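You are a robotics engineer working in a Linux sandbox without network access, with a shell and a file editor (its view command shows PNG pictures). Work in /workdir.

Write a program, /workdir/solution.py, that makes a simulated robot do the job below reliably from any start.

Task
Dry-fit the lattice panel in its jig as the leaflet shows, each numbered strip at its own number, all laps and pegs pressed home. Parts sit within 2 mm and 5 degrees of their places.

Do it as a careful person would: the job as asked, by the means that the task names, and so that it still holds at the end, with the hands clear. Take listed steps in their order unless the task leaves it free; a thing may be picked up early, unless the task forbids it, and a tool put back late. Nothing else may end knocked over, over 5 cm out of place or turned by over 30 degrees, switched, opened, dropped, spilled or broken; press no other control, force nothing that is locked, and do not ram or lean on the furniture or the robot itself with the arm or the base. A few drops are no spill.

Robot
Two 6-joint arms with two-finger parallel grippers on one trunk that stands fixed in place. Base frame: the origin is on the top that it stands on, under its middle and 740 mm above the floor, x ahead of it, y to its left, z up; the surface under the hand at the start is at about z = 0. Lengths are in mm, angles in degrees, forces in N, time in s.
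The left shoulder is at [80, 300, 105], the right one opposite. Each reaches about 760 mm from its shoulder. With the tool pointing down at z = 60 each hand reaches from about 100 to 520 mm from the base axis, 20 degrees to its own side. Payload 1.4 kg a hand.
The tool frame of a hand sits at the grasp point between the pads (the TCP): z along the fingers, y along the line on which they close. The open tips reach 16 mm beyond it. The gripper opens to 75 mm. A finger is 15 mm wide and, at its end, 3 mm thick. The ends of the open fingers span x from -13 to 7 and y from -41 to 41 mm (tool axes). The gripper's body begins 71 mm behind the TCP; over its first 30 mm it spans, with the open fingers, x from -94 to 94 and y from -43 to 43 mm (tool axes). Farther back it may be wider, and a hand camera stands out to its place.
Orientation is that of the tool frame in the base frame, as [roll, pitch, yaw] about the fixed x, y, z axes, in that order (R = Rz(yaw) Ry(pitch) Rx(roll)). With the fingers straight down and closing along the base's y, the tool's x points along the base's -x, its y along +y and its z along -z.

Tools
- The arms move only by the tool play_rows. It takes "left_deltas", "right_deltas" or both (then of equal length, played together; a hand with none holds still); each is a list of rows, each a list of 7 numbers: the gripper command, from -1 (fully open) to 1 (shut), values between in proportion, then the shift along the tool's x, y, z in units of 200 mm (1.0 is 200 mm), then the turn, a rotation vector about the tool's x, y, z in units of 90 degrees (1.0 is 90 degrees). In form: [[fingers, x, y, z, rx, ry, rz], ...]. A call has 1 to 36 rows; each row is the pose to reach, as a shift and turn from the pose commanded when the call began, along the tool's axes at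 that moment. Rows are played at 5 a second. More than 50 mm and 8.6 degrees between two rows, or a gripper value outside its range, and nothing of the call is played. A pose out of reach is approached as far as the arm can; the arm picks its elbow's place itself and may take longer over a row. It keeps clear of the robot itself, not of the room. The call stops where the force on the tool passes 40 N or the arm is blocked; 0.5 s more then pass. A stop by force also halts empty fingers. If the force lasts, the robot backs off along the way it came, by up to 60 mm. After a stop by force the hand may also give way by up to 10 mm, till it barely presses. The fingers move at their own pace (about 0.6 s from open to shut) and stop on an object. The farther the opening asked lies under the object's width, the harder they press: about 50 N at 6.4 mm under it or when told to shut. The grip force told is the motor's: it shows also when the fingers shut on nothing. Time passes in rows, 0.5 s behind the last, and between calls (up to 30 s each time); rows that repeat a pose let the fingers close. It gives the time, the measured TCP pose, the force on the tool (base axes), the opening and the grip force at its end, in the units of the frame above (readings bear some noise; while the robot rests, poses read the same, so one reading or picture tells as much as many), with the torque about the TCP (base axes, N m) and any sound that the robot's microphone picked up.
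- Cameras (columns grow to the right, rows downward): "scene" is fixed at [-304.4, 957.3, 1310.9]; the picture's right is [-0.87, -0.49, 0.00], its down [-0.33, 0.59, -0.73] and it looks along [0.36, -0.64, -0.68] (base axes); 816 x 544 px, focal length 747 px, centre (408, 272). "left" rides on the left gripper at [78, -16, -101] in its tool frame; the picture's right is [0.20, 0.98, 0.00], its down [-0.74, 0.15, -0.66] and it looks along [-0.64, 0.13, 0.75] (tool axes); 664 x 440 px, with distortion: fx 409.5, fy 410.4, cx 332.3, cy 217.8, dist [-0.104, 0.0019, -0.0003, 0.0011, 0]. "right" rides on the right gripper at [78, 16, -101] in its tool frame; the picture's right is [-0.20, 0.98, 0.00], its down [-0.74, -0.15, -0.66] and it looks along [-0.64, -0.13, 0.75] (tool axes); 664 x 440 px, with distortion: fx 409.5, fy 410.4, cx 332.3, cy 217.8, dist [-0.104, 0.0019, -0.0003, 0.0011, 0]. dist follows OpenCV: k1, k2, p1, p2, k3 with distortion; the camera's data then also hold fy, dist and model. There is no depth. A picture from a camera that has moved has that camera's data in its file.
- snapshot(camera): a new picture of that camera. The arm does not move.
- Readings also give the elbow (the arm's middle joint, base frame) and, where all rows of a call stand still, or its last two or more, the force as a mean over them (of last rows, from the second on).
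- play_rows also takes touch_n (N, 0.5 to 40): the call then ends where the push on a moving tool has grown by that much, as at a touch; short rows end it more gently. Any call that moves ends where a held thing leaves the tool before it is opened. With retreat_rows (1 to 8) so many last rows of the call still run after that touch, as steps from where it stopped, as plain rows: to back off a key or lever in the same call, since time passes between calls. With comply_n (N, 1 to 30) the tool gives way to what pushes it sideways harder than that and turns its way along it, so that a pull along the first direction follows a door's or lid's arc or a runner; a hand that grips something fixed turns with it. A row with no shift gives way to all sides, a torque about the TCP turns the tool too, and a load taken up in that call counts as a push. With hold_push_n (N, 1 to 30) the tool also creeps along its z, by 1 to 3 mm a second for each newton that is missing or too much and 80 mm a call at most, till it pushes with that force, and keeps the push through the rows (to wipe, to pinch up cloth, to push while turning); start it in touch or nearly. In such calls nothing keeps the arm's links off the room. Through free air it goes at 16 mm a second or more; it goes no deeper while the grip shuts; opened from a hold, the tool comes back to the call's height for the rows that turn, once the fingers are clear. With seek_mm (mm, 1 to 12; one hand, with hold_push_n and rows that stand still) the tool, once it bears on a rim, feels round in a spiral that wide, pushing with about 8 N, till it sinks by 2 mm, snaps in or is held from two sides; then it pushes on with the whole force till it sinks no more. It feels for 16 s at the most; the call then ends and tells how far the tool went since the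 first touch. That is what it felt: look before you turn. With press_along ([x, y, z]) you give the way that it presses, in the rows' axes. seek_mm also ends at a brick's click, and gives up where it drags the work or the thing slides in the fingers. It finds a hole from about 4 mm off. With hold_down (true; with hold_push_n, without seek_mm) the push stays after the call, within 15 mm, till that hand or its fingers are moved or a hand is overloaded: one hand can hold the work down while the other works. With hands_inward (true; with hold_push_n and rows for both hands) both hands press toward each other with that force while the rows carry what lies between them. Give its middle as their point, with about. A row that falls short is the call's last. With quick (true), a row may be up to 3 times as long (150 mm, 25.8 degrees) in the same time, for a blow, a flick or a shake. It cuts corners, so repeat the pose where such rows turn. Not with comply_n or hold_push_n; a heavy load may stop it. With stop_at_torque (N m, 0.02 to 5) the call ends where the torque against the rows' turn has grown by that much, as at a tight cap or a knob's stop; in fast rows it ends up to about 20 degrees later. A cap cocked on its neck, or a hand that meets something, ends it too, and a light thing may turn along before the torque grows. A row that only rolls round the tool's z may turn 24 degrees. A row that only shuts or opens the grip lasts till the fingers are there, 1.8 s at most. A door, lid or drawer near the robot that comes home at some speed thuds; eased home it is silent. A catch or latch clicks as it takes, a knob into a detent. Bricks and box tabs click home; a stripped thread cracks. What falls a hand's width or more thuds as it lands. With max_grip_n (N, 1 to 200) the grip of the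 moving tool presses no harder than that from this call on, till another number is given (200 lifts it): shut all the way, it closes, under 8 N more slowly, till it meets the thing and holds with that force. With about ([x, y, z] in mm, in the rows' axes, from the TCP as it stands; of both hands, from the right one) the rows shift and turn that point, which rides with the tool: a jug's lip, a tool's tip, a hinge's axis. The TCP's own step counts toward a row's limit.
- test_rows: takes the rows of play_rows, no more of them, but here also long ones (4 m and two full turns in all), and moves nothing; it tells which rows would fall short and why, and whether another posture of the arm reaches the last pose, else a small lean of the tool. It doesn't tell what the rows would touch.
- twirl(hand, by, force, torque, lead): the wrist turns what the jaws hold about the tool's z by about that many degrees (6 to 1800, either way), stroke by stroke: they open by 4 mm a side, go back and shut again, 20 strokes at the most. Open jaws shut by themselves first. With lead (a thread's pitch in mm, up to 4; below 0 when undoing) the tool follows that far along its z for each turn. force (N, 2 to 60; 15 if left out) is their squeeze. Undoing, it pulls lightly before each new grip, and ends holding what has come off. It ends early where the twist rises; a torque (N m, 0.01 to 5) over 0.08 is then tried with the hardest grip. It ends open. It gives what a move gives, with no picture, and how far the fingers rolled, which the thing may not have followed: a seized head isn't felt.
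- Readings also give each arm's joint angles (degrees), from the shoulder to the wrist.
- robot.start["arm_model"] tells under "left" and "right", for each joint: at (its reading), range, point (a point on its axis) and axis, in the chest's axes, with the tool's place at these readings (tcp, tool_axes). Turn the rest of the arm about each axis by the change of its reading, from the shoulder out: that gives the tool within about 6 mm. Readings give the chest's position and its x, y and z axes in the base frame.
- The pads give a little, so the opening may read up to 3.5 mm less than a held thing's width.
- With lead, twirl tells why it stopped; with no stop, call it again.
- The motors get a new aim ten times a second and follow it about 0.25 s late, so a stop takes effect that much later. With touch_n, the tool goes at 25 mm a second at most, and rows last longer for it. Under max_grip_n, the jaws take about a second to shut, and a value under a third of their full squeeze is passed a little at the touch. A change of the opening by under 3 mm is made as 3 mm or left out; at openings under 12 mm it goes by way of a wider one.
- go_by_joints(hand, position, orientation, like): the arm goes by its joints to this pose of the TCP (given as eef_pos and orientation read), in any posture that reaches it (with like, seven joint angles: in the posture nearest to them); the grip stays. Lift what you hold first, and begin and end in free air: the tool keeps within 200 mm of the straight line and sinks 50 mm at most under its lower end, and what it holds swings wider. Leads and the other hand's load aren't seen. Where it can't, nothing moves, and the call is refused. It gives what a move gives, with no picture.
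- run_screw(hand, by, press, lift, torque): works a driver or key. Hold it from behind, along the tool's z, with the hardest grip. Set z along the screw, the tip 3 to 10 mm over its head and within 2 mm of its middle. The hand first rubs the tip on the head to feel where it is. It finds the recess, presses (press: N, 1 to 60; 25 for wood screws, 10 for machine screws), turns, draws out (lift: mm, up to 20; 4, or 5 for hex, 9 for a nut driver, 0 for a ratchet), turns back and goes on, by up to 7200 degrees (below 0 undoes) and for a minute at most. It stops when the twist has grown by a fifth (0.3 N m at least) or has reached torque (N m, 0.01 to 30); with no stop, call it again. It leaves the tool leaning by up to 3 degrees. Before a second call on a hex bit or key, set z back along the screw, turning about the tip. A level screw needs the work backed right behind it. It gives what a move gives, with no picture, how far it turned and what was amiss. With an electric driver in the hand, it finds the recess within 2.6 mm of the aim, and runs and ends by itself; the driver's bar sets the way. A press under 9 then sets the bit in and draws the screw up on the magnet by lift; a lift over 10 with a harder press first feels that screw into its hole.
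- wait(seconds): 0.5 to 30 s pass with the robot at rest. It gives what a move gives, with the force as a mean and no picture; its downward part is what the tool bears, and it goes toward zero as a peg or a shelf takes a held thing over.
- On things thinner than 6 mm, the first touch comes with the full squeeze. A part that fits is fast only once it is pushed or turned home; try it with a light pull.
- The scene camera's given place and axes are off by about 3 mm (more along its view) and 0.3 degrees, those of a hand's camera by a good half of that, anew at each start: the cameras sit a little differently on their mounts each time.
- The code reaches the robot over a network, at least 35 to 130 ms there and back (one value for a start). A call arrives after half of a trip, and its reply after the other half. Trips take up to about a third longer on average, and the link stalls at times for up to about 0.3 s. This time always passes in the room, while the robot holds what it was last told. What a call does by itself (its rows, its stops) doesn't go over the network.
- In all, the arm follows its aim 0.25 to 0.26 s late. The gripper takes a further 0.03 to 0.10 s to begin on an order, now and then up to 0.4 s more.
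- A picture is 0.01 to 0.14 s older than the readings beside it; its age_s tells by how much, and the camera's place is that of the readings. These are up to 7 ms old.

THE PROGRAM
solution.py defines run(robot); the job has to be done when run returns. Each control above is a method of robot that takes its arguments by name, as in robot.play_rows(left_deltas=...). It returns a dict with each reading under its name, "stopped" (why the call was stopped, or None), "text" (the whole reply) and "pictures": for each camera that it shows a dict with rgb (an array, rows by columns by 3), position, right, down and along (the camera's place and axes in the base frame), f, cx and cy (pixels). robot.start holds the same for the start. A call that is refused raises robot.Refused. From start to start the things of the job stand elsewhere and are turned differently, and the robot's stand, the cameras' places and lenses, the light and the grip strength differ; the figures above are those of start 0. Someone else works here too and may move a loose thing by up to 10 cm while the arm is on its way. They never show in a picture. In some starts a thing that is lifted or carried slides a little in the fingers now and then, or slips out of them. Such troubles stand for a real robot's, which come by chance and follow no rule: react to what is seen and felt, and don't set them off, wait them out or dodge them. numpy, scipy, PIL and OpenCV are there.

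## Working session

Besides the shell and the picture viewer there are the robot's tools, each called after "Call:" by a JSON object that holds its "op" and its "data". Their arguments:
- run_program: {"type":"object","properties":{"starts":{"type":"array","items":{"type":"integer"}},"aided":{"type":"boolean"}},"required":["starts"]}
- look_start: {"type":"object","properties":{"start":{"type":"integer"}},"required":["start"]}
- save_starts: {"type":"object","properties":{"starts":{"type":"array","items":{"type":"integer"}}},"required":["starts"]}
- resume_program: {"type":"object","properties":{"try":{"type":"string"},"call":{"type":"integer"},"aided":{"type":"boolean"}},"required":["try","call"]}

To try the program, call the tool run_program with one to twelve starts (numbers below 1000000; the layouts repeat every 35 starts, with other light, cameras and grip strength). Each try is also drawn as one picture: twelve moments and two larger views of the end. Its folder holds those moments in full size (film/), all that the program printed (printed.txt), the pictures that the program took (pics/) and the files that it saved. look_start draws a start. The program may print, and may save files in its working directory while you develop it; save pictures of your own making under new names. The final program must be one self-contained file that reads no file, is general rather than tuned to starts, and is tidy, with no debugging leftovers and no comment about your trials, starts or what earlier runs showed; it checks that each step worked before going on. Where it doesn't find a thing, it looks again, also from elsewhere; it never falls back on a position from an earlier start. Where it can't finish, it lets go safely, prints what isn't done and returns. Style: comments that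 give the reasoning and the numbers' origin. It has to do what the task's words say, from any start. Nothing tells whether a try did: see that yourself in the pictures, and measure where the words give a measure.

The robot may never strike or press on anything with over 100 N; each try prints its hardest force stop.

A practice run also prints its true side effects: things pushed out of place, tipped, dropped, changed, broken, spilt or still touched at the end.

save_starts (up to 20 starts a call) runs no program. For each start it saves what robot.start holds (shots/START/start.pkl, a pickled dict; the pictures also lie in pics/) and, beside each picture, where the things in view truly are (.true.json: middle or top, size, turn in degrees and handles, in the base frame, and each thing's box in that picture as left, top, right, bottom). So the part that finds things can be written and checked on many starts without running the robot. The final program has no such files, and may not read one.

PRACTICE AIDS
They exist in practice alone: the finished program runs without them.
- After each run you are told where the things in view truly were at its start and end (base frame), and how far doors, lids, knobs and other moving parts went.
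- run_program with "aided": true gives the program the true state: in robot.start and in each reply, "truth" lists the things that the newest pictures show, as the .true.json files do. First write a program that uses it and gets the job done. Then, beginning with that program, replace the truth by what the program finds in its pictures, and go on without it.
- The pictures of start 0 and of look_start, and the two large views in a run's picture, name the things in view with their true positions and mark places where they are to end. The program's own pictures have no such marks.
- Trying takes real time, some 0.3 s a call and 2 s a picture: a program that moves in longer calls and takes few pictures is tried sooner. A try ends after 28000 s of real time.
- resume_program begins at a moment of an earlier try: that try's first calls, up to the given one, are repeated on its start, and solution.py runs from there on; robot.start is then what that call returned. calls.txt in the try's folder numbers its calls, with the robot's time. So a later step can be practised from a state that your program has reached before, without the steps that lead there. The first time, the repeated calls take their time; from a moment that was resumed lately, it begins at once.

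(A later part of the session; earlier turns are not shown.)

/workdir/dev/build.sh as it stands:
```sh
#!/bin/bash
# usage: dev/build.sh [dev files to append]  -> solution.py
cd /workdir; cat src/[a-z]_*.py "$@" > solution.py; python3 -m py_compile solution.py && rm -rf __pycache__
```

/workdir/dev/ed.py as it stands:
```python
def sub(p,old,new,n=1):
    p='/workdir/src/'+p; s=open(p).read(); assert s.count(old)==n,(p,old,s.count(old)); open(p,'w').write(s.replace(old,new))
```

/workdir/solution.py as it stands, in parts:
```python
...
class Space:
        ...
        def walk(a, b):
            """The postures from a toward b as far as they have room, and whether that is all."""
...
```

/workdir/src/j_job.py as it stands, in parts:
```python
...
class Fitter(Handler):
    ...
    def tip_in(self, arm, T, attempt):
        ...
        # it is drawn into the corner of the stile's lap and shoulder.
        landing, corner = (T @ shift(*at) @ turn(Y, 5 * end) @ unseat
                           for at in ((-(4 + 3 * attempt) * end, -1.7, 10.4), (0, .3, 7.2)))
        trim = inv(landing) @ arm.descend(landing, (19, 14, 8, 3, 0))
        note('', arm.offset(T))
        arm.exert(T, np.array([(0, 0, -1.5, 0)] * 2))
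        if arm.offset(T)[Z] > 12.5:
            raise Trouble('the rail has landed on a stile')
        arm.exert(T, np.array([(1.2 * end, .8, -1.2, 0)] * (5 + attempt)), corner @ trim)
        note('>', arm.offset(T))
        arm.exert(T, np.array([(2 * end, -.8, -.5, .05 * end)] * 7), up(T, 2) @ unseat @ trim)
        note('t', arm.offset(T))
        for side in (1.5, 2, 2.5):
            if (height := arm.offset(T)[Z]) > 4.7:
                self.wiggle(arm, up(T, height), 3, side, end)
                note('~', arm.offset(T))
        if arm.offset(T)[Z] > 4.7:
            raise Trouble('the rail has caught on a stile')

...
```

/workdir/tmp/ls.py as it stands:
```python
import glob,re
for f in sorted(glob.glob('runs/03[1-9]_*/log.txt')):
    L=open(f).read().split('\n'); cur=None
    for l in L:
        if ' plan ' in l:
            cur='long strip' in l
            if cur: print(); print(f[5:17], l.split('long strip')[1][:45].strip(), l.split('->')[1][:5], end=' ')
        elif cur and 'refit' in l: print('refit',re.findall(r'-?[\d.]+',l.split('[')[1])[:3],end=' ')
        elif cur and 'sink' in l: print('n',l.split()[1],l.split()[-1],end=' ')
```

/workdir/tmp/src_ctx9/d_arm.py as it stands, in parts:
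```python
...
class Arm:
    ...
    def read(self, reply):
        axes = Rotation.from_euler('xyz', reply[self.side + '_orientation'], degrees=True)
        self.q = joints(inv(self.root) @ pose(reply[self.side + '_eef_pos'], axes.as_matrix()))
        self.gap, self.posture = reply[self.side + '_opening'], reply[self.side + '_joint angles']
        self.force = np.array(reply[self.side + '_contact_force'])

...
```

```bash
cd /workdir && cat > tmp/rl.py <<'E'
import glob,re,sys
for f in sorted(glob.glob('runs/0%s_*/log.txt'%sys.argv[1])):
    L=open(f).read().split('\n'); cur=None
    for l in L:
        if ' plan ' in l:
            cur=' rail ' in l
            if cur:
                g=re.findall(r'-?[\d.]+',l.split('[')[1]); goal=re.findall(r'-?[\d.]+',l.split('->')[1])
                head=f[5:8]+'/'+f.split('start')[1].split('/')[0]+' '+l.split(' rail ')[1][0]+' h%d'%float(g[0])+' y'+goal[1]
        elif cur and 'sink' in l: print(head,'|',' '.join(l.split()[2:]))
E
python3 tmp/rl.py '3[3-5]'
```

```text
033/14 r h-2 y-157. | 4.1,-2.5,10.1 >-0.9,1.0,6.4 t-2.1,-0.5,0.8 P-0.3,-1.1,0.1
033/14 r h4 y157. | -4.2,-2.1,10.7 >0.5,1.6,6.7 t3.1,-1.0,2.9 P0.3,0.7,0.4
033/19 r h-4 y-157. | 3.9,-1.2,9.5 >-0.6,0.3,7.3 t-1.0,-0.7,7.2 ~-1.2,0.2,8.4 ~-0.6,0.0,8.7 ~-5.5,1.1,6.2
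033/19 r h-4 y-157. | 7.8,-1.9,10.7 >-0.9,1.3,7.6 t-1.3,-0.3,7.1 ~-1.3,0.1,7.4 ~-1.8,0.6,4.1 P-1.3,0.4,0.2
033/19 r h5 y157. | -4.2,-1.6,9.8 >-0.0,1.0,6.7 t1.9,-0.7,2.0 P0.8,-0.4,-0.1
033/21 r h1 y-157. | 2.9,-1.5,9.8 >-1.7,1.1,8.6 t-1.9,-0.2,3.3 P0.6,-0.7,0.9
033/21 r h0 y157. | -3.6,-1.1,9.6 >1.8,2.1,5.7 t3.1,0.2,3.3 P0.8,0.3,-0.2
033/23 r h1 y-157. | 3.6,-1.2,10.2 >-1.6,0.9,9.7 t-2.2,-0.7,5.2 ~-1.4,0.9,3.5 P0.6,0.2,0.3
033/23 r h2 y157. | -3.9,-2.0,10.7 >2.2,1.3,6.1 t3.0,-1.0,2.8 P1.2,-0.1,0.1
034/20 r h-2 y-157. | 4.2,-1.5,10.9 >-1.7,0.9,6.7 t-1.9,-0.5,6.6 ~-1.6,0.4,7.5 ~-1.9,0.1,4.9 ~-1.8,0.5,2.5 P-1.6,0.2,-0.0
034/20 l h2 y157. | -4.7,-2.0,11.4 >0.9,0.3,7.8 t3.4,-0.9,3.4 P0.1,-1.2,-0.3
034/24 r h0 y-157. | 4.4,-1.7,10.2 >-1.7,0.9,6.5 t-3.4,0.7,1.8 P-0.9,0.3,0.4
034/24 r h4 y157. | -3.8,-0.8,9.6 >2.0,0.7,5.8 t4.1,-5.7,7.1 ~3.7,-0.0,-0.1 P2.9,-1.2,-1.0
034/25 r h-2 y-157. | 3.5,-2.1,10.4 >-1.9,0.5,7.1 t-3.4,-0.4,1.4 P-1.5,-0.2,0.3
034/25 r h5 y157. | -3.0,-0.9,10.0 >1.8,0.8,6.6 t3.9,-0.8,2.7 P1.8,1.0,1.2 P1.9,1.0,1.3 P1.8,0.9,1.0
034/26 r h-2 y-157. | 4.1,-2.0,10.4 >-2.1,0.4,7.3 t-3.4,-0.2,3.4 P-1.5,-0.3,0.6
034/26 r h41 y157. | -4.0,-1.1,9.9 >0.8,1.2,5.9 t3.5,-0.2,1.4 P2.3,0.5,0.4
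034/27 r h-2 y-157. | 3.5,-1.5,11.1 >-2.7,2.0,7.9 t-4.6,0.5,3.0 P-1.9,0.0,0.0
034/27 l h2 y157. | -3.6,-1.6,10.7 >2.3,1.4,6.5 t3.6,-0.0,1.4 P1.6,0.1,0.3
034/28 r h-2 y-157. | 3.9,-1.5,10.4 >0.5,0.6,7.9 t-0.2,-1.6,7.9 ~-0.4,-1.2,8.5 ~0.1,-0.5,8.7 ~0.0,-0.8,8.6
034/28 r h-2 y-157. | -7.2,-1.7,10.7 >1.7,1.1,6.3 t2.4,-0.0,2.6 P0.7,-0.2,1.0
034/28 l h2 y157. | -4.1,-1.9,9.9 >1.2,1.2,6.7 t2.6,0.2,6.4 ~0.9,-0.0,7.2 ~1.1,1.0,7.6 ~0.6,1.6,7.2
034/28 l h2 y157. | 7.0,-1.7,11.6 >-1.0,1.6,8.7 t-2.8,-0.6,0.8 P-0.5,0.4,0.5
034/29 r h0 y-157. | 4.0,-1.7,10.2 >-1.7,0.6,7.3 t-3.1,-0.0,2.0 P0.1,0.2,-0.3
034/29 r h0 y157. | -4.3,-1.7,10.2 >1.9,1.7,6.2 t3.7,-1.6,4.8 ~2.2,1.6,0.7 P1.3,-0.1,-0.5
034/30 r h-4 y-157. | 3.6,-1.9,10.1 >-2.0,2.3,5.9 t-2.4,0.8,1.2 P-1.6,0.8,0.2
034/30 r h41 y157. | -4.0,-2.4,13.4 >2.0,0.6,5.4 t4.2,-1.4,2.7 P2.2,0.2,-0.8
034/31 r h0 y-157. | 3.3,-1.4,10.9 >-0.9,0.6,7.2 t-2.6,-0.6,2.0 P0.3,0.1,0.7
034/31 r h40 y157. | -4.4,-1.6,11.1 >0.7,1.2,6.1 t3.0,-0.8,3.0 P1.0,0.7,-0.4
034/32 r h-2 y-157. | 3.7,-1.1,9.4 >-0.9,0.6,7.4 t-2.0,-0.5,7.7 ~-1.2,-0.1,8.6 ~0.9,0.0,8.4 ~-8.7,-0.9,7.5
034/32 r h-2 y-157. | -6.2,-1.0,11.1 >0.3,1.1,7.2 t1.2,0.1,2.8 P-0.8,-0.0,0.8
034/32 r h2 y157. | -4.2,-2.5,10.2 >0.5,2.0,5.7 t3.0,-2.3,7.3 ~0.7,-0.7,7.6 ~-0.4,-1.2,7.7 ~1.7,-0.6,7.6
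034/32 r h2 y157. | 6.9,-1.9,10.7 >-1.3,1.6,7.0 t-2.2,1.4,0.4 P-1.1,1.0,0.1
034/33 r h-2 y-157. | 4.3,-1.8,10.2 >-1.9,1.8,8.0 t-3.1,-1.1,3.9 P-1.6,0.4,-0.1
034/33 l h0 y157. | -2.5,-2.1,9.7 >1.6,0.6,6.0 t3.0,0.4,1.8 P-0.3,-1.2,-0.1
034/34 r h0 y-157. | 4.4,-1.3,10.4 >-1.6,1.2,6.1 t-2.8,-0.1,2.3 P-1.2,0.1,0.6
034/34 r h4 y157. | -3.4,-1.6,10.0 >0.8,1.4,6.0 t2.9,-2.5,5.3 ~1.5,1.5,0.5 P0.3,0.3,0.3
035/35 r h37 y-157. | 4.2,-1.7,10.5 >-1.5,1.3,6.8 t-2.1,-0.1,2.7 P-0.1,0.2,-0.2
035/35 r h5 y157. | -4.2,-1.8,10.8 >-2.6,-1.5,10.6 t2.8,-5.2,6.0 ~1.7,-2.7,5.5 ~1.7,-3.8,5.8 ~2.0,-3.5,5.5
035/35 r h5 y157. | 5.9,-2.3,10.5 >-0.7,2.2,9.6 t-0.9,-0.3,6.0 ~0.3,1.1,2.9 P1.4,1.2,0.6
035/36 r h-2 y-157. | 3.5,-1.8,10.0 >-2.8,1.3,8.4 t-3.8,-0.1,1.7 P-2.3,-0.3,0.6
035/36 l h2 y157. | -4.0,-1.8,10.5 >1.2,0.3,6.4 t3.3,-0.6,1.5 P1.1,-0.7,0.4
035/37 r h0 y-157. | 4.0,-1.6,9.9 >-1.9,0.5,7.2 t-3.3,-0.4,4.0 P-0.3,-0.0,0.1
035/37 r h0 y157. | -3.5,-1.9,10.4 >2.4,1.7,5.5 t4.1,0.3,2.5 P0.4,-0.2,-0.3
035/38 r h0 y-157. | 4.7,-1.0,10.0 >0.8,1.5,7.8 t-0.3,-0.9,7.1 ~0.4,0.2,8.1 ~0.5,-0.7,8.4 ~0.1,0.0,8.3
035/38 r h0 y-157. | -7.8,-2.1,10.8 >3.1,0.7,7.3 t3.8,0.6,1.0 P2.3,0.1,0.9
035/38 l h2 y157. | -3.5,-2.0,11.5 >1.0,1.2,8.2 t1.7,-0.2,6.9 ~1.0,-0.1,7.5 ~0.7,-0.3,7.7 ~-1.5,0.9,7.6
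035/38 l h2 y157. | 7.5,-0.3,10.6 >-0.7,1.4,7.2 t-1.5,0.2,1.9 P0.2,-0.0,1.2 P0.4,0.3,1.3 P0.2,0.1,1.1
035/39 l h38 y157. | -4.0,-1.6,11.0 >0.1,0.7,7.1 t2.0,-0.6,3.3 P-0.0,-0.1,-0.0
035/39 l h-2 y-157. | 4.7,-2.1,12.1 >-1.9,0.5,6.6 t-3.8,-1.1,2.8 P-1.7,-0.3,1.0
035/40 r h-1 y-157. | 4.3,-0.2,8.5 >-0.8,2.1,7.3 t-2.2,-0.7,3.0 P-1.5,0.0,0.1
035/40 l h0 y157. | -2.6,-1.4,9.0 >1.6,0.7,7.6 t3.0,0.1,3.0 P0.2,0.3,-0.0
035/42 r h-2 y-157. | 4.2,-1.8,9.7 >-1.6,1.4,6.6 t-3.2,-0.6,2.5 P-1.3,-0.5,0.0
035/42 r h2 y157. | -3.0,-0.8,11.2 >2.0,0.9,6.1 t3.8,-5.2,7.0 ~1.3,-3.8,6.9 ~1.9,-1.8,6.7 ~3.0,-2.5,6.5
035/42 r h2 y157. | 7.8,-0.7,9.2 >0.1,2.1,8.3 t-2.1,1.5,1.8 P0.7,-0.5,0.6
035/43 r h0 y-157. | 4.4,-1.1,10.0 >-0.7,0.6,7.9 t-2.2,-0.4,1.4 P0.2,-0.1,-0.1
035/43 r h4 y157. | -4.2,-2.1,11.5 >1.0,0.9,6.5 t3.0,-1.0,2.7 P0.7,-0.2,-0.0
```

```bash
cd /workdir && cat > tmp/e1.py <<'E'
exec(open('/workdir/dev/ed.py').read())
sub('j_job.py','[(1.2 * end, .8, -1.2, 0)]','[(2 * end, 1, -1.2, 0)]')
sub('j_job.py','[(2 * end, -.8, -.5, .05 * end)]','[(3 * end, -.8, -.5, .05 * end)]')
E
python3 tmp/e1.py; dev/build.sh dev/dbg.py dev/xlib.py dev/x1.py
```

```text
(no output)
```

Call:
{"op": "run_program", "data": {"starts": [44,45,47,48,50,51,52,53]}}

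```text
start 44: the program ran to its end; ended at 1456 s after 729 calls; force stops 0; side effects: none; picture: runs/036_start44/film.png
truly, at the start (base frame, mm): frame stile middle [281.0, -224.0, 8.0], turned -7.0 degrees; frame rail middle [606.0, -389.0, 8.0], turned 135.0 degrees; frame stile middle [324.0, -303.0, 8.0], turned -2.0 degrees; frame rail middle [412.0, -441.0, 8.0], turned 91.0 degrees; numbered cross strip middle [165.0, 407.0, 9.0], turned 95.0 degrees; numbered cross strip middle [253.0, 305.0, 16.0], turned -90.0 degrees; numbered cross strip middle [294.0, 305.0, 16.0], turned -90.0 degrees; numbered cross strip middle [335.0, 305.0, 16.0], turned -90.0 degrees; numbered cross strip middle [376.0, 305.0, 16.0], turned -90.0 degrees; numbered cross strip middle [417.0, 305.0, 16.0], turned -90.0 degrees; numbered cross strip middle [458.0, 305.0, 16.0], turned -90.0 degrees; long notched strip middle [461.0, 15.0, 16.0], turned -90.0 degrees; long notched strip middle [499.0, 15.0, 16.0], turned -90.0 degrees; corner peg middle [312.0, 420.0, 23.0], turned -90.0 degrees; corner peg middle [357.0, 420.0, 23.0], turned -90.0 degrees; corner peg middle [402.0, 420.0, 23.0], turned -90.0 degrees
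truly, at the end (base frame, mm): frame stile middle [243.0, 15.0, 20.0], turned -90.0 degrees; frame rail middle [310.0, 172.0, 20.0], turned -180.0 degrees; frame stile middle [377.0, 15.0, 20.0], turned 90.0 degrees; frame rail middle [309.0, -142.0, 20.0], turned 0.0 degrees; numbered cross strip middle [310.0, 16.0, 21.0], turned 0.0 degrees; numbered cross strip middle [310.0, 124.0, 21.0], turned 180.0 degrees; numbered cross strip middle [309.0, -56.0, 21.0], turned 180.0 degrees; numbered cross strip middle [310.0, 52.0, 21.0], turned 0.0 degrees; numbered cross strip middle [309.0, -92.0, 21.0], turned 180.0 degrees; numbered cross strip middle [310.0, 88.0, 21.0], turned 0.0 degrees; numbered cross strip middle [310.0, -20.0, 21.0], turned 180.0 degrees; long notched strip middle [328.0, 15.0, 21.0], turned -90.0 degrees; long notched strip middle [291.0, 16.0, 21.0], turned -90.0 degrees; corner peg middle [242.0, 173.0, 30.0], turned -149.0 degrees; corner peg middle [376.0, 172.0, 30.0], turned -140.0 degrees; corner peg middle [242.0, -142.0, 30.0], turned 178.0 degrees
    396 tamped stile 138.4 -0.16
    409 tamped peg 0 0.44
    422 tamped peg 0 -0.42
END calls 729 pics 102 cpu 70

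start 45: the program ran to its end; ended at 1577 s after 770 calls; force stops 0; side effects: none; picture: runs/036_start45/film.png
truly, at the start (base frame, mm): frame stile middle [482.0, -410.0, 8.0], turned -9.0 degrees; frame rail middle [117.0, -448.0, 8.0], turned 63.0 degrees; frame stile middle [392.0, -610.0, 8.0], turned -16.0 degrees; frame rail middle [483.0, -491.0, 8.0], turned -3.0 degrees; numbered cross strip middle [171.0, 262.0, 9.0], turned -133.0 degrees; numbered cross strip middle [253.0, 155.0, 16.0], turned -90.0 degrees; numbered cross strip middle [294.0, 155.0, 16.0], turned -90.0 degrees; numbered cross strip middle [335.0, 155.0, 16.0], turned -90.0 degrees; numbered cross strip middle [376.0, 155.0, 16.0], turned -90.0 degrees; numbered cross strip middle [417.0, 155.0, 16.0], turned -90.0 degrees; numbered cross strip middle [458.0, 155.0, 16.0], turned -90.0 degrees; long notched strip middle [461.0, -135.0, 16.0], turned -90.0 degrees; long notched strip middle [499.0, -135.0, 16.0], turned -90.0 degrees; corner peg middle [357.0, 270.0, 23.0], turned -90.0 degrees; corner peg middle [402.0, 270.0, 23.0], turned -90.0 degrees; star knob middle [435.0, 528.0, 12.0], turned -90.0 degrees
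truly, at the end (base frame, mm): frame stile middle [377.0, -135.0, 20.0], turned 90.0 degrees; frame rail middle [310.0, 22.0, 20.0], turned 180.0 degrees; frame stile middle [243.0, -135.0, 20.0], turned -90.0 degrees; frame rail middle [310.0, -292.0, 20.0], turned 0.0 degrees; numbered cross strip middle [309.0, -135.0, 21.0], turned 180.0 degrees; numbered cross strip middle [310.0, -27.0, 21.0], turned 0.0 degrees; numbered cross strip middle [310.0, -207.0, 21.0], turned 180.0 degrees; numbered cross strip middle [310.0, -99.0, 21.0], turned 0.0 degrees; numbered cross strip middle [310.0, -243.0, 21.0], turned 180.0 degrees; numbered cross strip middle [310.0, -63.0, 21.0], turned 0.0 degrees; numbered cross strip middle [310.0, -171.0, 21.0], turned 0.0 degrees; long notched strip middle [327.0, -135.0, 21.0], turned -90.0 degrees; long notched strip middle [291.0, -135.0, 21.0], turned -90.0 degrees; corner peg middle [377.0, -293.0, 30.0], turned -120.0 degrees; corner peg middle [243.0, -292.0, 30.0], turned 110.0 degrees; hold-down arm middle [255.0, 538.0, 16.0], turned -90.0 degrees
    437 tamped peg 0 -2.82
    450 tamped peg 0 -0.59
    752 tamped cross strip 46.0 -2.6
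END calls 770 pics 105 cpu 106

start 47: the program ran to its end; ended at 1602 s after 760 calls; force stops 0; side effects: none; picture: runs/036_start47/film.png
truly, at the start (base frame, mm): frame stile middle [337.0, -310.0, 8.0], turned 0.0 degrees; frame rail middle [277.0, -533.0, 8.0], turned 113.0 degrees; frame stile middle [279.0, -376.0, 8.0], turned 180.0 degrees; frame rail middle [415.0, -542.0, 8.0], turned 48.0 degrees; numbered cross strip middle [212.0, 205.0, 16.0], turned -90.0 degrees; numbered cross strip middle [253.0, 205.0, 16.0], turned -90.0 degrees; numbered cross strip middle [294.0, 205.0, 16.0], turned -90.0 degrees; numbered cross strip middle [335.0, 205.0, 16.0], turned -90.0 degrees; numbered cross strip middle [376.0, 205.0, 16.0], turned -90.0 degrees; numbered cross strip middle [417.0, 205.0, 16.0], turned -90.0 degrees; numbered cross strip middle [458.0, 205.0, 16.0], turned -90.0 degrees; long notched strip middle [461.0, -85.0, 16.0], turned -90.0 degrees; long notched strip middle [499.0, -85.0, 16.0], turned -90.0 degrees; corner peg middle [267.0, 320.0, 23.0], turned -90.0 degrees; corner peg middle [312.0, 320.0, 23.0], turned -90.0 degrees; corner peg middle [357.0, 320.0, 23.0], turned -90.0 degrees
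truly, at the end (base frame, mm): frame stile middle [377.0, -85.0, 20.0], turned 90.0 degrees; frame rail middle [309.0, 72.0, 20.0], turned 180.0 degrees; frame stile middle [243.0, -85.0, 20.0], turned -90.0 degrees; frame rail middle [309.0, -242.0, 20.0], turned 0.0 degrees; numbered cross strip middle [309.0, -86.0, 21.0], turned 0.0 degrees; numbered cross strip middle [309.0, 22.0, 21.0], turned 0.0 degrees; numbered cross strip middle [309.0, -158.0, 21.0], turned 0.0 degrees; numbered cross strip middle [309.0, -50.0, 21.0], turned 0.0 degrees; numbered cross strip middle [309.0, -194.0, 21.0], turned -180.0 degrees; numbered cross strip middle [309.0, -14.0, 21.0], turned 0.0 degrees; numbered cross strip middle [309.0, -122.0, 21.0], turned 0.0 degrees; long notched strip middle [328.0, -85.0, 21.0], turned -90.0 degrees; long notched strip middle [291.0, -86.0, 21.0], turned -90.0 degrees; corner peg middle [376.0, -242.0, 30.0], turned 130.0 degrees; corner peg middle [242.0, 72.0, 30.0], turned -139.0 degrees; corner peg middle [242.0, -242.0, 30.0], turned 163.0 degrees
Trying again, as the rail has caught on a stile.
    409 tamped peg 0 0.24
    420 tamped peg 0 -0.91
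    433 tamped peg 0 -0.26
END calls 760 pics 103 cpu 111

start 48: the program ran to its end; ended at 1654 s after 789 calls; force stops 0; side effects: none; picture: runs/036_start48/film.png
truly, at the start (base frame, mm): frame stile middle [410.0, -390.0, 8.0], turned 1.0 degrees; frame rail middle [423.0, -602.0, 8.0], turned 179.0 degrees; frame stile middle [360.0, -446.0, 8.0], turned 0.0 degrees; frame rail middle [464.0, -503.0, 8.0], turned 6.0 degrees; numbered cross strip middle [170.0, 123.0, 9.0], turned -95.0 degrees; numbered cross strip middle [253.0, 155.0, 16.0], turned -90.0 degrees; numbered cross strip middle [294.0, 155.0, 16.0], turned -90.0 degrees; numbered cross strip middle [335.0, 155.0, 16.0], turned -90.0 degrees; numbered cross strip middle [376.0, 155.0, 16.0], turned -90.0 degrees; numbered cross strip middle [417.0, 155.0, 16.0], turned -90.0 degrees; numbered cross strip middle [458.0, 155.0, 16.0], turned -90.0 degrees; long notched strip middle [461.0, -135.0, 16.0], turned -90.0 degrees; long notched strip middle [499.0, -135.0, 16.0], turned -90.0 degrees; corner peg middle [267.0, 270.0, 23.0], turned -90.0 degrees; corner peg middle [312.0, 270.0, 23.0], turned -90.0 degrees; corner peg middle [357.0, 270.0, 23.0], turned -90.0 degrees
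truly, at the end (base frame, mm): frame stile middle [243.0, -135.0, 20.0], turned -90.0 degrees; frame rail middle [310.0, 22.0, 20.0], turned 180.0 degrees; frame stile middle [377.0, -135.0, 20.0], turned 90.0 degrees; frame rail middle [309.0, -292.0, 20.0], turned 0.0 degrees; numbered cross strip middle [310.0, -135.0, 21.0], turned -180.0 degrees; numbered cross strip middle [310.0, -27.0, 21.0], turned 0.0 degrees; numbered cross strip middle [309.0, -207.0, 21.0], turned -180.0 degrees; numbered cross strip middle [310.0, -99.0, 21.0], turned 0.0 degrees; numbered cross strip middle [309.0, -243.0, 21.0], turned -180.0 degrees; numbered cross strip middle [310.0, -63.0, 21.0], turned 0.0 degrees; numbered cross strip middle [310.0, -171.0, 21.0], turned 0.0 degrees; long notched strip middle [328.0, -134.0, 21.0], turned -90.0 degrees; long notched strip middle [291.0, -135.0, 21.0], turned -90.0 degrees; corner peg middle [376.0, -292.0, 30.0], turned -120.0 degrees; corner peg middle [242.0, -292.0, 30.0], turned -129.0 degrees; corner peg middle [243.0, 22.0, 30.0], turned -150.0 degrees
Setback: the rail is not where it was.
    479 tamped peg 0 -0.85
    490 tamped peg 0 -0.56
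END calls 789 pics 114 cpu 134

start 50: the program ran to its end; ended at 1583 s after 766 calls; force stops 0; side effects: none; picture: runs/036_start50/film.png
truly, at the start (base frame, mm): frame stile middle [208.0, -639.0, 8.0], turned -174.0 degrees; frame rail middle [263.0, -540.0, 8.0], turned -12.0 degrees; frame stile middle [282.0, -453.0, 8.0], turned -3.0 degrees; frame rail middle [575.0, -532.0, 8.0], turned 32.0 degrees; numbered cross strip middle [161.0, 75.0, 9.0], turned -58.0 degrees; numbered cross strip middle [253.0, 105.0, 16.0], turned -90.0 degrees; numbered cross strip middle [294.0, 105.0, 16.0], turned -90.0 degrees; numbered cross strip middle [335.0, 105.0, 16.0], turned -90.0 degrees; numbered cross strip middle [376.0, 105.0, 16.0], turned -90.0 degrees; numbered cross strip middle [417.0, 105.0, 16.0], turned -90.0 degrees; numbered cross strip middle [458.0, 105.0, 16.0], turned -90.0 degrees; long notched strip middle [461.0, -185.0, 16.0], turned -90.0 degrees; long notched strip middle [499.0, -185.0, 16.0], turned -90.0 degrees; corner peg middle [267.0, 220.0, 23.0], turned -90.0 degrees; corner peg middle [312.0, 220.0, 23.0], turned -90.0 degrees; corner peg middle [357.0, 220.0, 23.0], turned -90.0 degrees
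truly, at the end (base frame, mm): frame stile middle [243.0, -185.0, 20.0], turned -90.0 degrees; frame rail middle [309.0, -342.0, 20.0], turned 0.0 degrees; frame stile middle [377.0, -185.0, 20.0], turned 90.0 degrees; frame rail middle [310.0, -28.0, 20.0], turned 180.0 degrees; numbered cross strip middle [310.0, -185.0, 21.0], turned 180.0 degrees; numbered cross strip middle [310.0, -77.0, 21.0], turned 180.0 degrees; numbered cross strip middle [310.0, -257.0, 21.0], turned 180.0 degrees; numbered cross strip middle [310.0, -149.0, 21.0], turned 180.0 degrees; numbered cross strip middle [310.0, -293.0, 21.0], turned 180.0 degrees; numbered cross strip middle [310.0, -113.0, 21.0], turned 0.0 degrees; numbered cross strip middle [310.0, -221.0, 21.0], turned -180.0 degrees; long notched strip middle [328.0, -185.0, 21.0], turned -90.0 degrees; long notched strip middle [292.0, -186.0, 21.0], turned -90.0 degrees; corner peg middle [377.0, -29.0, 30.0], turned -123.0 degrees; corner peg middle [243.0, -28.0, 30.0], turned -140.0 degrees; hold-down arm middle [255.0, 488.0, 16.0], turned -90.0 degrees
    457 tamped peg 0 -1.93
    468 tamped peg 0 -1.13
END calls 766 pics 112 cpu 110

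start 51: the program ran to its end; ended at 1447 s after 750 calls; force stops 0; side effects: none; picture: runs/036_start51/film.png
truly, at the start (base frame, mm): frame stile middle [251.0, -428.0, 8.0], turned 6.0 degrees; frame rail middle [85.0, -571.0, 8.0], turned 8.0 degrees; frame stile middle [360.0, -496.0, 8.0], turned 0.0 degrees; numbered cross strip middle [83.0, 63.0, 9.0], turned -98.0 degrees; numbered cross strip middle [253.0, 105.0, 16.0], turned -90.0 degrees; numbered cross strip middle [294.0, 105.0, 16.0], turned -90.0 degrees; numbered cross strip middle [335.0, 105.0, 16.0], turned -90.0 degrees; numbered cross strip middle [379.0, 187.0, 9.0], turned 171.0 degrees; numbered cross strip middle [417.0, 105.0, 16.0], turned -90.0 degrees; numbered cross strip middle [458.0, 105.0, 16.0], turned -90.0 degrees; long notched strip middle [461.0, -185.0, 16.0], turned -90.0 degrees; long notched strip middle [499.0, -185.0, 16.0], turned -90.0 degrees; corner peg middle [267.0, 220.0, 23.0], turned -90.0 degrees; corner peg middle [312.0, 220.0, 23.0], turned -90.0 degrees; corner peg middle [357.0, 220.0, 23.0], turned -90.0 degrees; corner peg middle [402.0, 220.0, 23.0], turned -90.0 degrees
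truly, at the end (base frame, mm): frame stile middle [377.0, -185.0, 20.0], turned 90.0 degrees; frame rail middle [310.0, -342.0, 20.0], turned 0.0 degrees; frame stile middle [243.0, -185.0, 20.0], turned -90.0 degrees; frame rail middle [309.0, -28.0, 20.0], turned -180.0 degrees; numbered cross strip middle [310.0, -186.0, 21.0], turned -180.0 degrees; numbered cross strip middle [310.0, -78.0, 21.0], turned 0.0 degrees; numbered cross strip middle [310.0, -258.0, 21.0], turned -180.0 degrees; numbered cross strip middle [310.0, -150.0, 21.0], turned -180.0 degrees; numbered cross strip middle [310.0, -294.0, 21.0], turned 0.0 degrees; numbered cross strip middle [310.0, -114.0, 21.0], turned 0.0 degrees; numbered cross strip middle [310.0, -222.0, 21.0], turned -180.0 degrees; long notched strip middle [328.0, -185.0, 21.0], turned -90.0 degrees; long notched strip middle [292.0, -185.0, 21.0], turned -90.0 degrees; corner peg middle [377.0, -28.0, 30.0], turned -121.0 degrees; corner peg middle [243.0, -28.0, 30.0], turned -140.0 degrees; hold-down arm middle [255.0, 488.0, 16.0], turned -90.0 degrees
    409 tamped peg 0 -0.21
    422 tamped peg 0 -1.22
END calls 750 pics 99 cpu 92

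start 52: the program ran to its end; ended at 1390 s after 727 calls; force stops 0; side effects: none; picture: runs/036_start52/film.png
truly, at the start (base frame, mm): frame stile middle [369.0, -429.0, 8.0], turned 179.0 degrees; frame rail middle [365.0, -610.0, 8.0], turned 176.0 degrees; frame stile middle [345.0, -492.0, 8.0], turned -2.0 degrees; frame rail middle [625.0, -604.0, 8.0], turned 72.0 degrees; numbered cross strip middle [142.0, 160.0, 9.0], turned -158.0 degrees; numbered cross strip middle [253.0, 105.0, 16.0], turned -90.0 degrees; numbered cross strip middle [294.0, 105.0, 16.0], turned -90.0 degrees; numbered cross strip middle [335.0, 105.0, 16.0], turned -90.0 degrees; numbered cross strip middle [376.0, 105.0, 16.0], turned -90.0 degrees; numbered cross strip middle [417.0, 105.0, 16.0], turned -90.0 degrees; numbered cross strip middle [458.0, 105.0, 16.0], turned -90.0 degrees; long notched strip middle [461.0, -185.0, 16.0], turned -90.0 degrees; long notched strip middle [499.0, -185.0, 16.0], turned -90.0 degrees; corner peg middle [267.0, 220.0, 23.0], turned -90.0 degrees; corner peg middle [312.0, 220.0, 23.0], turned -90.0 degrees; corner peg middle [357.0, 220.0, 23.0], turned -90.0 degrees
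truly, at the end (base frame, mm): frame stile middle [243.0, -185.0, 20.0], turned -90.0 degrees; frame rail middle [309.0, -342.0, 20.0], turned 0.0 degrees; frame stile middle [377.0, -185.0, 20.0], turned 90.0 degrees; frame rail middle [310.0, -28.0, 20.0], turned 180.0 degrees; numbered cross strip middle [310.0, -185.0, 21.0], turned 180.0 degrees; numbered cross strip middle [310.0, -77.0, 21.0], turned 180.0 degrees; numbered cross strip middle [309.0, -257.0, 21.0], turned 180.0 degrees; numbered cross strip middle [310.0, -149.0, 21.0], turned 180.0 degrees; numbered cross strip middle [309.0, -293.0, 21.0], turned 180.0 degrees; numbered cross strip middle [310.0, -113.0, 21.0], turned 0.0 degrees; numbered cross strip middle [310.0, -221.0, 21.0], turned 180.0 degrees; long notched strip middle [328.0, -185.0, 21.0], turned -90.0 degrees; long notched strip middle [292.0, -185.0, 21.0], turned -90.0 degrees; corner peg middle [376.0, -342.0, 30.0], turned -144.0 degrees; corner peg middle [377.0, -28.0, 30.0], turned -130.0 degrees; corner peg middle [243.0, -28.0, 30.0], turned -140.0 degrees
    415 tamped peg 0 -1.18
    426 tamped peg 0 -1.08
END calls 727 pics 102 cpu 95

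start 53: the program ran to its end; ended at 1703 s after 852 calls; force stops 0; side effects: none; picture: runs/036_start53/film.png
truly, at the start (base frame, mm): frame stile middle [328.0, -333.0, 8.0], turned 2.0 degrees; frame rail middle [248.0, -535.0, 8.0], turned 4.0 degrees; frame stile middle [323.0, -437.0, 8.0], turned 2.0 degrees; frame rail middle [599.0, -550.0, 8.0], turned 9.0 degrees; numbered cross strip middle [161.0, 311.0, 9.0], turned -74.0 degrees; numbered cross strip middle [253.0, 205.0, 16.0], turned -90.0 degrees; numbered cross strip middle [294.0, 205.0, 16.0], turned -90.0 degrees; numbered cross strip middle [335.0, 205.0, 16.0], turned -90.0 degrees; numbered cross strip middle [376.0, 205.0, 16.0], turned -90.0 degrees; numbered cross strip middle [417.0, 205.0, 16.0], turned -90.0 degrees; numbered cross strip middle [458.0, 205.0, 16.0], turned -90.0 degrees; long notched strip middle [461.0, -85.0, 16.0], turned -90.0 degrees; long notched strip middle [499.0, -85.0, 16.0], turned -90.0 degrees; corner peg middle [267.0, 320.0, 23.0], turned -90.0 degrees; corner peg middle [312.0, 320.0, 23.0], turned -90.0 degrees; corner peg middle [357.0, 320.0, 23.0], turned -90.0 degrees
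truly, at the end (base frame, mm): frame stile middle [377.0, -85.0, 20.0], turned 90.0 degrees; frame rail middle [311.0, -242.0, 20.0], turned 0.0 degrees; frame stile middle [243.0, -85.0, 20.0], turned -90.0 degrees; frame rail middle [311.0, 72.0, 20.0], turned 180.0 degrees; numbered cross strip middle [311.0, -85.0, 21.0], turned 180.0 degrees; numbered cross strip middle [311.0, 23.0, 21.0], turned 0.0 degrees; numbered cross strip middle [311.0, -157.0, 21.0], turned 180.0 degrees; numbered cross strip middle [311.0, -49.0, 21.0], turned 0.0 degrees; numbered cross strip middle [311.0, -193.0, 21.0], turned 0.0 degrees; numbered cross strip middle [311.0, -13.0, 21.0], turned 0.0 degrees; numbered cross strip middle [311.0, -121.0, 21.0], turned 0.0 degrees; long notched strip middle [328.0, -85.0, 21.0], turned -90.0 degrees; long notched strip middle [293.0, -85.0, 21.0], turned -90.0 degrees; corner peg middle [243.0, 72.0, 30.0], turned 110.0 degrees; hold-down arm middle [255.0, 588.0, 16.0], turned -90.0 degrees; star knob middle [360.0, 578.0, 12.0], turned -90.0 degrees
    157 tamped stile 138.4 0.66
Trying again, as the rail has caught on a stile.
    513 tamped peg 0 0.48
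    524 tamped peg 0 0.2
    537 tamped peg 0 0.15
END calls 852 pics 112 cpu 125
```

```bash
cd /workdir; python3 tmp/rl.py '36'; python3 tmp/ls.py | grep 036_ | awk '{print $1, $(NF-1), $NF}' | tr '\n' ';'
```

```text
036/44 r h0 y-157. | 3.4,-1.8,10.7 >-2.1,-0.3,6.8 t-3.0,-0.9,3.3 P-0.5,-0.6,0.5
036/44 r h7 y157. | -3.5,-0.9,10.0 >1.4,1.4,6.2 t4.7,-1.1,3.3 P0.8,1.4,-1.2
036/45 r h-2 y-157. | 3.5,-1.9,10.4 >-2.0,1.6,6.1 t-3.7,-0.7,1.7 P-1.1,-0.9,0.6
036/45 r h0 y157. | -3.7,-1.2,10.5 >1.8,2.2,5.8 t3.7,0.5,3.0 P-0.4,0.4,-0.8
036/47 r h0 y-157. | 4.0,-2.1,10.6 >-0.8,1.9,8.1 t-1.9,0.2,5.8 ~-0.8,0.5,6.0 ~-0.7,0.9,6.1 ~-0.1,-0.6,5.9
036/47 r h0 y-157. | -8.1,-1.6,10.5 >2.6,1.9,6.5 t3.7,-0.1,2.5 P1.3,-0.0,-0.0
036/47 r h2 y157. | -3.8,-1.7,10.6 >1.8,1.1,6.8 t3.3,-1.1,3.9 P0.1,0.3,0.6
036/48 r h-2 y-157. | 4.5,-1.7,10.3 >-1.5,1.4,6.6 t-3.5,-0.4,1.4 P-1.0,0.3,-0.1
036/48 r h2 y157. | -4.8,-2.0,11.3 >3.0,1.6,5.6 t4.2,-0.4,1.5 P1.0,0.5,-0.2
036/50 r h-2 y-157. | 3.8,-1.8,9.8 >-1.8,1.0,6.4 t-3.4,-0.1,2.5 P-1.0,-0.2,0.6
036/50 r h2 y157. | -5.6,-2.6,10.9 >2.0,2.5,5.3 t4.0,0.3,2.5 P0.9,0.3,-0.2
036/51 r h0 y-157. | 3.6,-1.2,11.1 >-2.2,0.7,7.5 t-2.8,-0.9,3.1 P0.7,0.3,0.5
036/51 l h2 y157. | -3.9,-1.2,11.2 >2.5,1.8,8.9 t4.9,-0.5,5.5 ~1.8,1.2,4.3 P1.1,0.3,0.5
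036/52 r h0 y-157. | 4.2,-1.4,10.5 >-2.4,1.0,7.2 t-3.2,-0.0,2.5 P0.4,0.2,0.6
036/52 r h0 y157. | -4.0,-2.1,12.5 >3.3,1.5,6.1 t4.5,-0.1,1.9 P0.5,-0.2,0.4
036/53 r h-2 y-157. | 4.9,-1.7,10.7 >-0.7,0.6,8.0 t-2.5,-0.9,7.6 ~-0.8,0.3,7.8 ~-1.0,0.3,8.0 ~1.7,0.1,7.4
036/53 r h-2 y-157. | -6.8,-1.8,10.4 >1.5,1.5,6.8 t2.3,-0.7,2.3 P0.2,-0.5,0.9
036/53 l h0 y157. | -4.2,-1.7,10.2 >1.2,1.1,8.7 t3.4,0.1,4.7 ~2.0,0.6,2.2 P0.0,0.2,0.6
036_start44/ 7 P0.5,-0.3,0.9;036_start44/ 6 P1.5,0.7,0.9;036_start45/ 6 P-0.5,1.4,0.2;036_start45/ 5 P0.4,-0.5,0.5;036_start47/ 11 P0.0,-0.5,-0.2;036_start47/ 12 P-1.9,0.2,-0.8;036_start48/ 11 P-0.0,0.4,-0.4;036_start48/ 6 P-1.3,0.1,-0.5;036_start50/ 7 P0.0,0.0,0.2;036_start50/ 6 P-1.0,-0.4,0.1;036_start51/ 13 P-0.1,0.9,0.5;036_start51/ 7 P-1.2,-0.6,-0.0;036_start52/ 8 P-0.9,0.1,0.2;036_start52/ 6 P1.1,0.6,0.4;036_start53/ 7 P-0.9,0.7,0.4;036_start53/ 11 P-0.4,-1.4,1.2;
```

View /workdir/runs/036_start53/film.png

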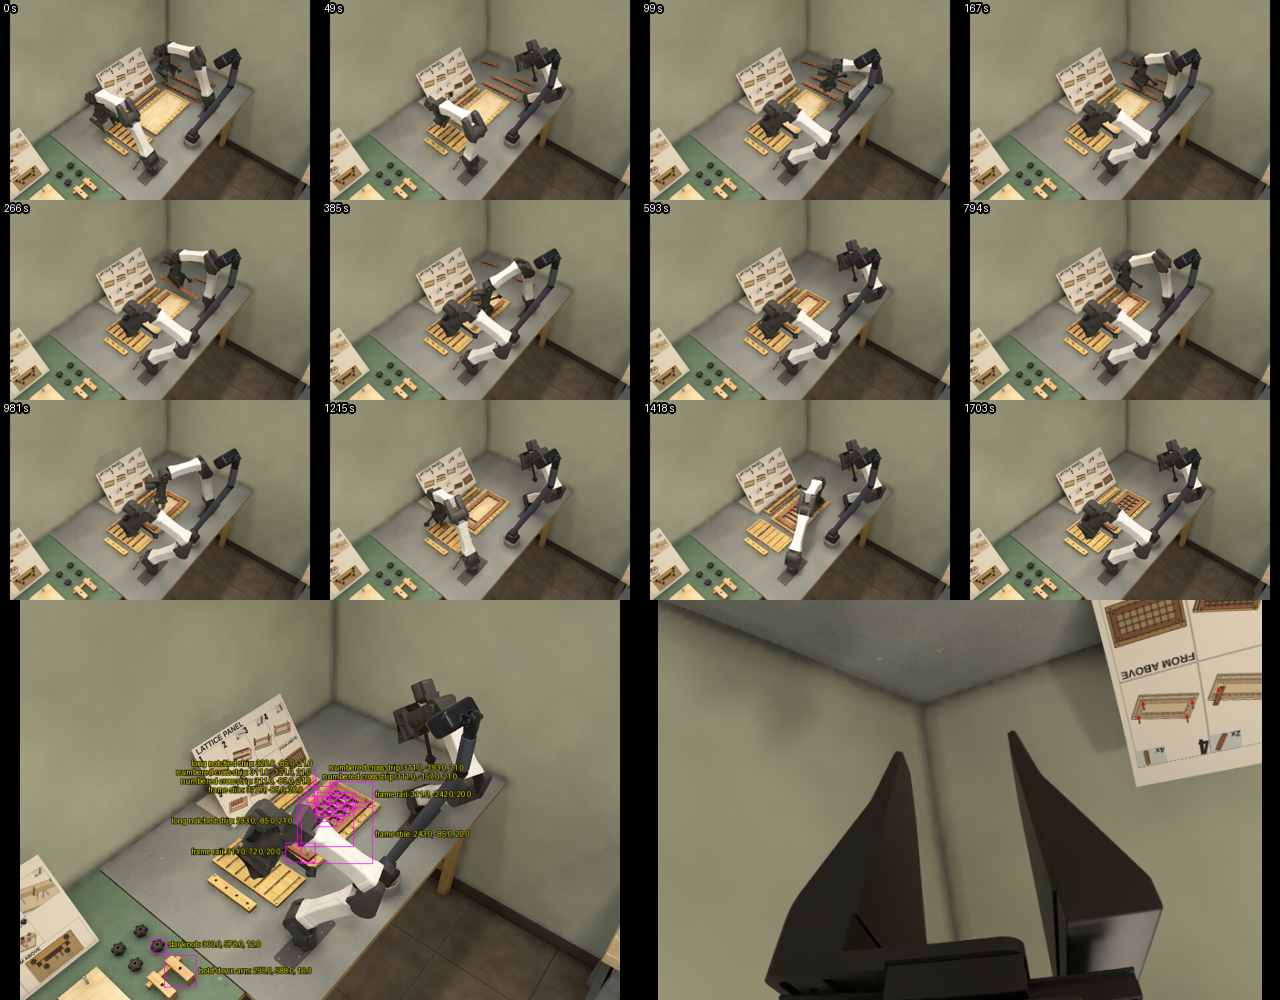

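```bash
cd /workdir; python3 -m pyflakes --version 2>&1 | head -1; python3 -m pycodestyle --version 2>&1 | head -1; python3 -m pylint --version 2>&1 | head -1; cat dev/ed.py; cat > dev/final.sh <<'E'
#!/bin/bash
# builds the final solution.py (dev hooks stripped); optional arg = output path
cd /workdir; out=${1:-solution.py}
cat src/[a-z]_*.py | grep -Ev '^\s*(trace|note|checkpoint)\(|# dev$' | python3 -c "
import sys,re
s=sys.stdin.read(); s=re.sub(r'\n{4,}','\n\n\n',s).rstrip()+'\n'; open('$out','w').write(s)"
python3 -m py_compile $out && rm -rf __pycache__ tmp/__pycache__
awk 'length>100{print FILENAME": "FNR": "length}' $out; wc -l $out
E
chmod +x dev/final.sh; cat > dev/lint.py <<'E'
import ast,sys,collections,builtins,re
src=open(sys.argv[1]).read(); t=ast.parse(src)
top=set()
for n in t.body:
    if isinstance(n,(ast.FunctionDef,ast.ClassDef)): top.add(n.name)
    elif isinstance(n,ast.Assign):
        for x in n.targets:
            top|={y.id for y in ast.walk(x) if isinstance(y,ast.Name)}
    elif isinstance(n,(ast.Import,ast.ImportFrom)): top|={(a.asname or a.name) for a in n.names}
loads=collections.Counter(n.id for n in ast.walk(t) if isinstance(n,ast.Name) and isinstance(n.ctx,ast.Load))
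attrs=collections.Counter(n.attr for n in ast.walk(t) if isinstance(n,ast.Attribute) and isinstance(n.ctx,ast.Load))
print('unused top',[n for n in top if not loads[n]])
for c in t.body:
    if isinstance(c,ast.ClassDef):
        for f in c.body:
            if isinstance(f,ast.FunctionDef) and not attrs[f.name] and f.name[:2]!='__': print('unused method',c.name,f.name)
print('unread attrs',{n.attr for n in ast.walk(t) if isinstance(n,ast.Attribute) and isinstance(n.ctx,ast.Store) and not attrs[n.attr]})
fs=[f for n in t.body for f in ([n] if isinstance(n,ast.FunctionDef) else n.body if isinstance(n,ast.ClassDef) else []) if isinstance(f,ast.FunctionDef)]
for f in fs:
    st={n.id for n in ast.walk(f) if isinstance(n,ast.Name) and isinstance(n.ctx,ast.Store)}|{a.arg for a in ast.walk(f) if isinstance(a,ast.arg)}|{n.name for n in ast.walk(f) if isinstance(n,(ast.FunctionDef,ast.ExceptHandler)) and n is not f and n.name}
    ld={n.id for n in ast.walk(f) if isinstance(n,ast.Name) and isinstance(n.ctx,ast.Load)}
    if st&top: print('shadow',f.name,st&top)
    if st&set(dir(builtins))-{'_'}: print('builtin',f.name,st&set(dir(builtins)))
    if st-ld-{'_','self'}: print('unused',f.name,st-ld-{'_','self'})
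    if ld-st-top-set(dir(builtins)): print('undefined',f.name,ld-st-top-set(dir(builtins)))
print('no docstring:',[f.name for f in fs if not ast.get_docstring(f) and f.end_lineno-f.lineno>5 and f.name!='__init__'],[c.name for c in t.body if isinstance(c,ast.ClassDef) and not ast.get_docstring(c)])
E
dev/final.sh tmp/fin.py; python3 dev/lint.py tmp/fin.py
```

```text
python3.13: No module named pyflakes
python3.13: No module named pycodestyle
python3.13: No module named pylint
def sub(p,old,new,n=1):
    p='/workdir/src/'+p; s=open(p).read(); assert s.count(old)==n,(p,old,s.count(old)); open(p,'w').write(s.replace(old,new))
tmp/fin.py: 748: 101
tmp/fin.py: 847: 103
tmp/fin.py: 1312: 101
tmp/fin.py: 2198: 101
tmp/fin.py: 2214: 103
tmp/fin.py: 2296: 101
2395 tmp/fin.py
unused top ['run', 'FRAME']
unread attrs {'force', 'weights'}
shadow jig_shape {'middle'}
shadow cast {'up'}
shadow __init__ {'up'}
shadow joints {'up'}
shadow grasps {'middle'}
unused hover {'before'}
unused next_move {'cost'}
no docstring: ['turn', 'jig_shape', 'room_shape', 'pixel', 'improve', 'move', 'part_balls', 'pick', 'press_home', 'run'] ['Part', 'Workshop', 'Handler', 'Fitter', 'Builder']
```

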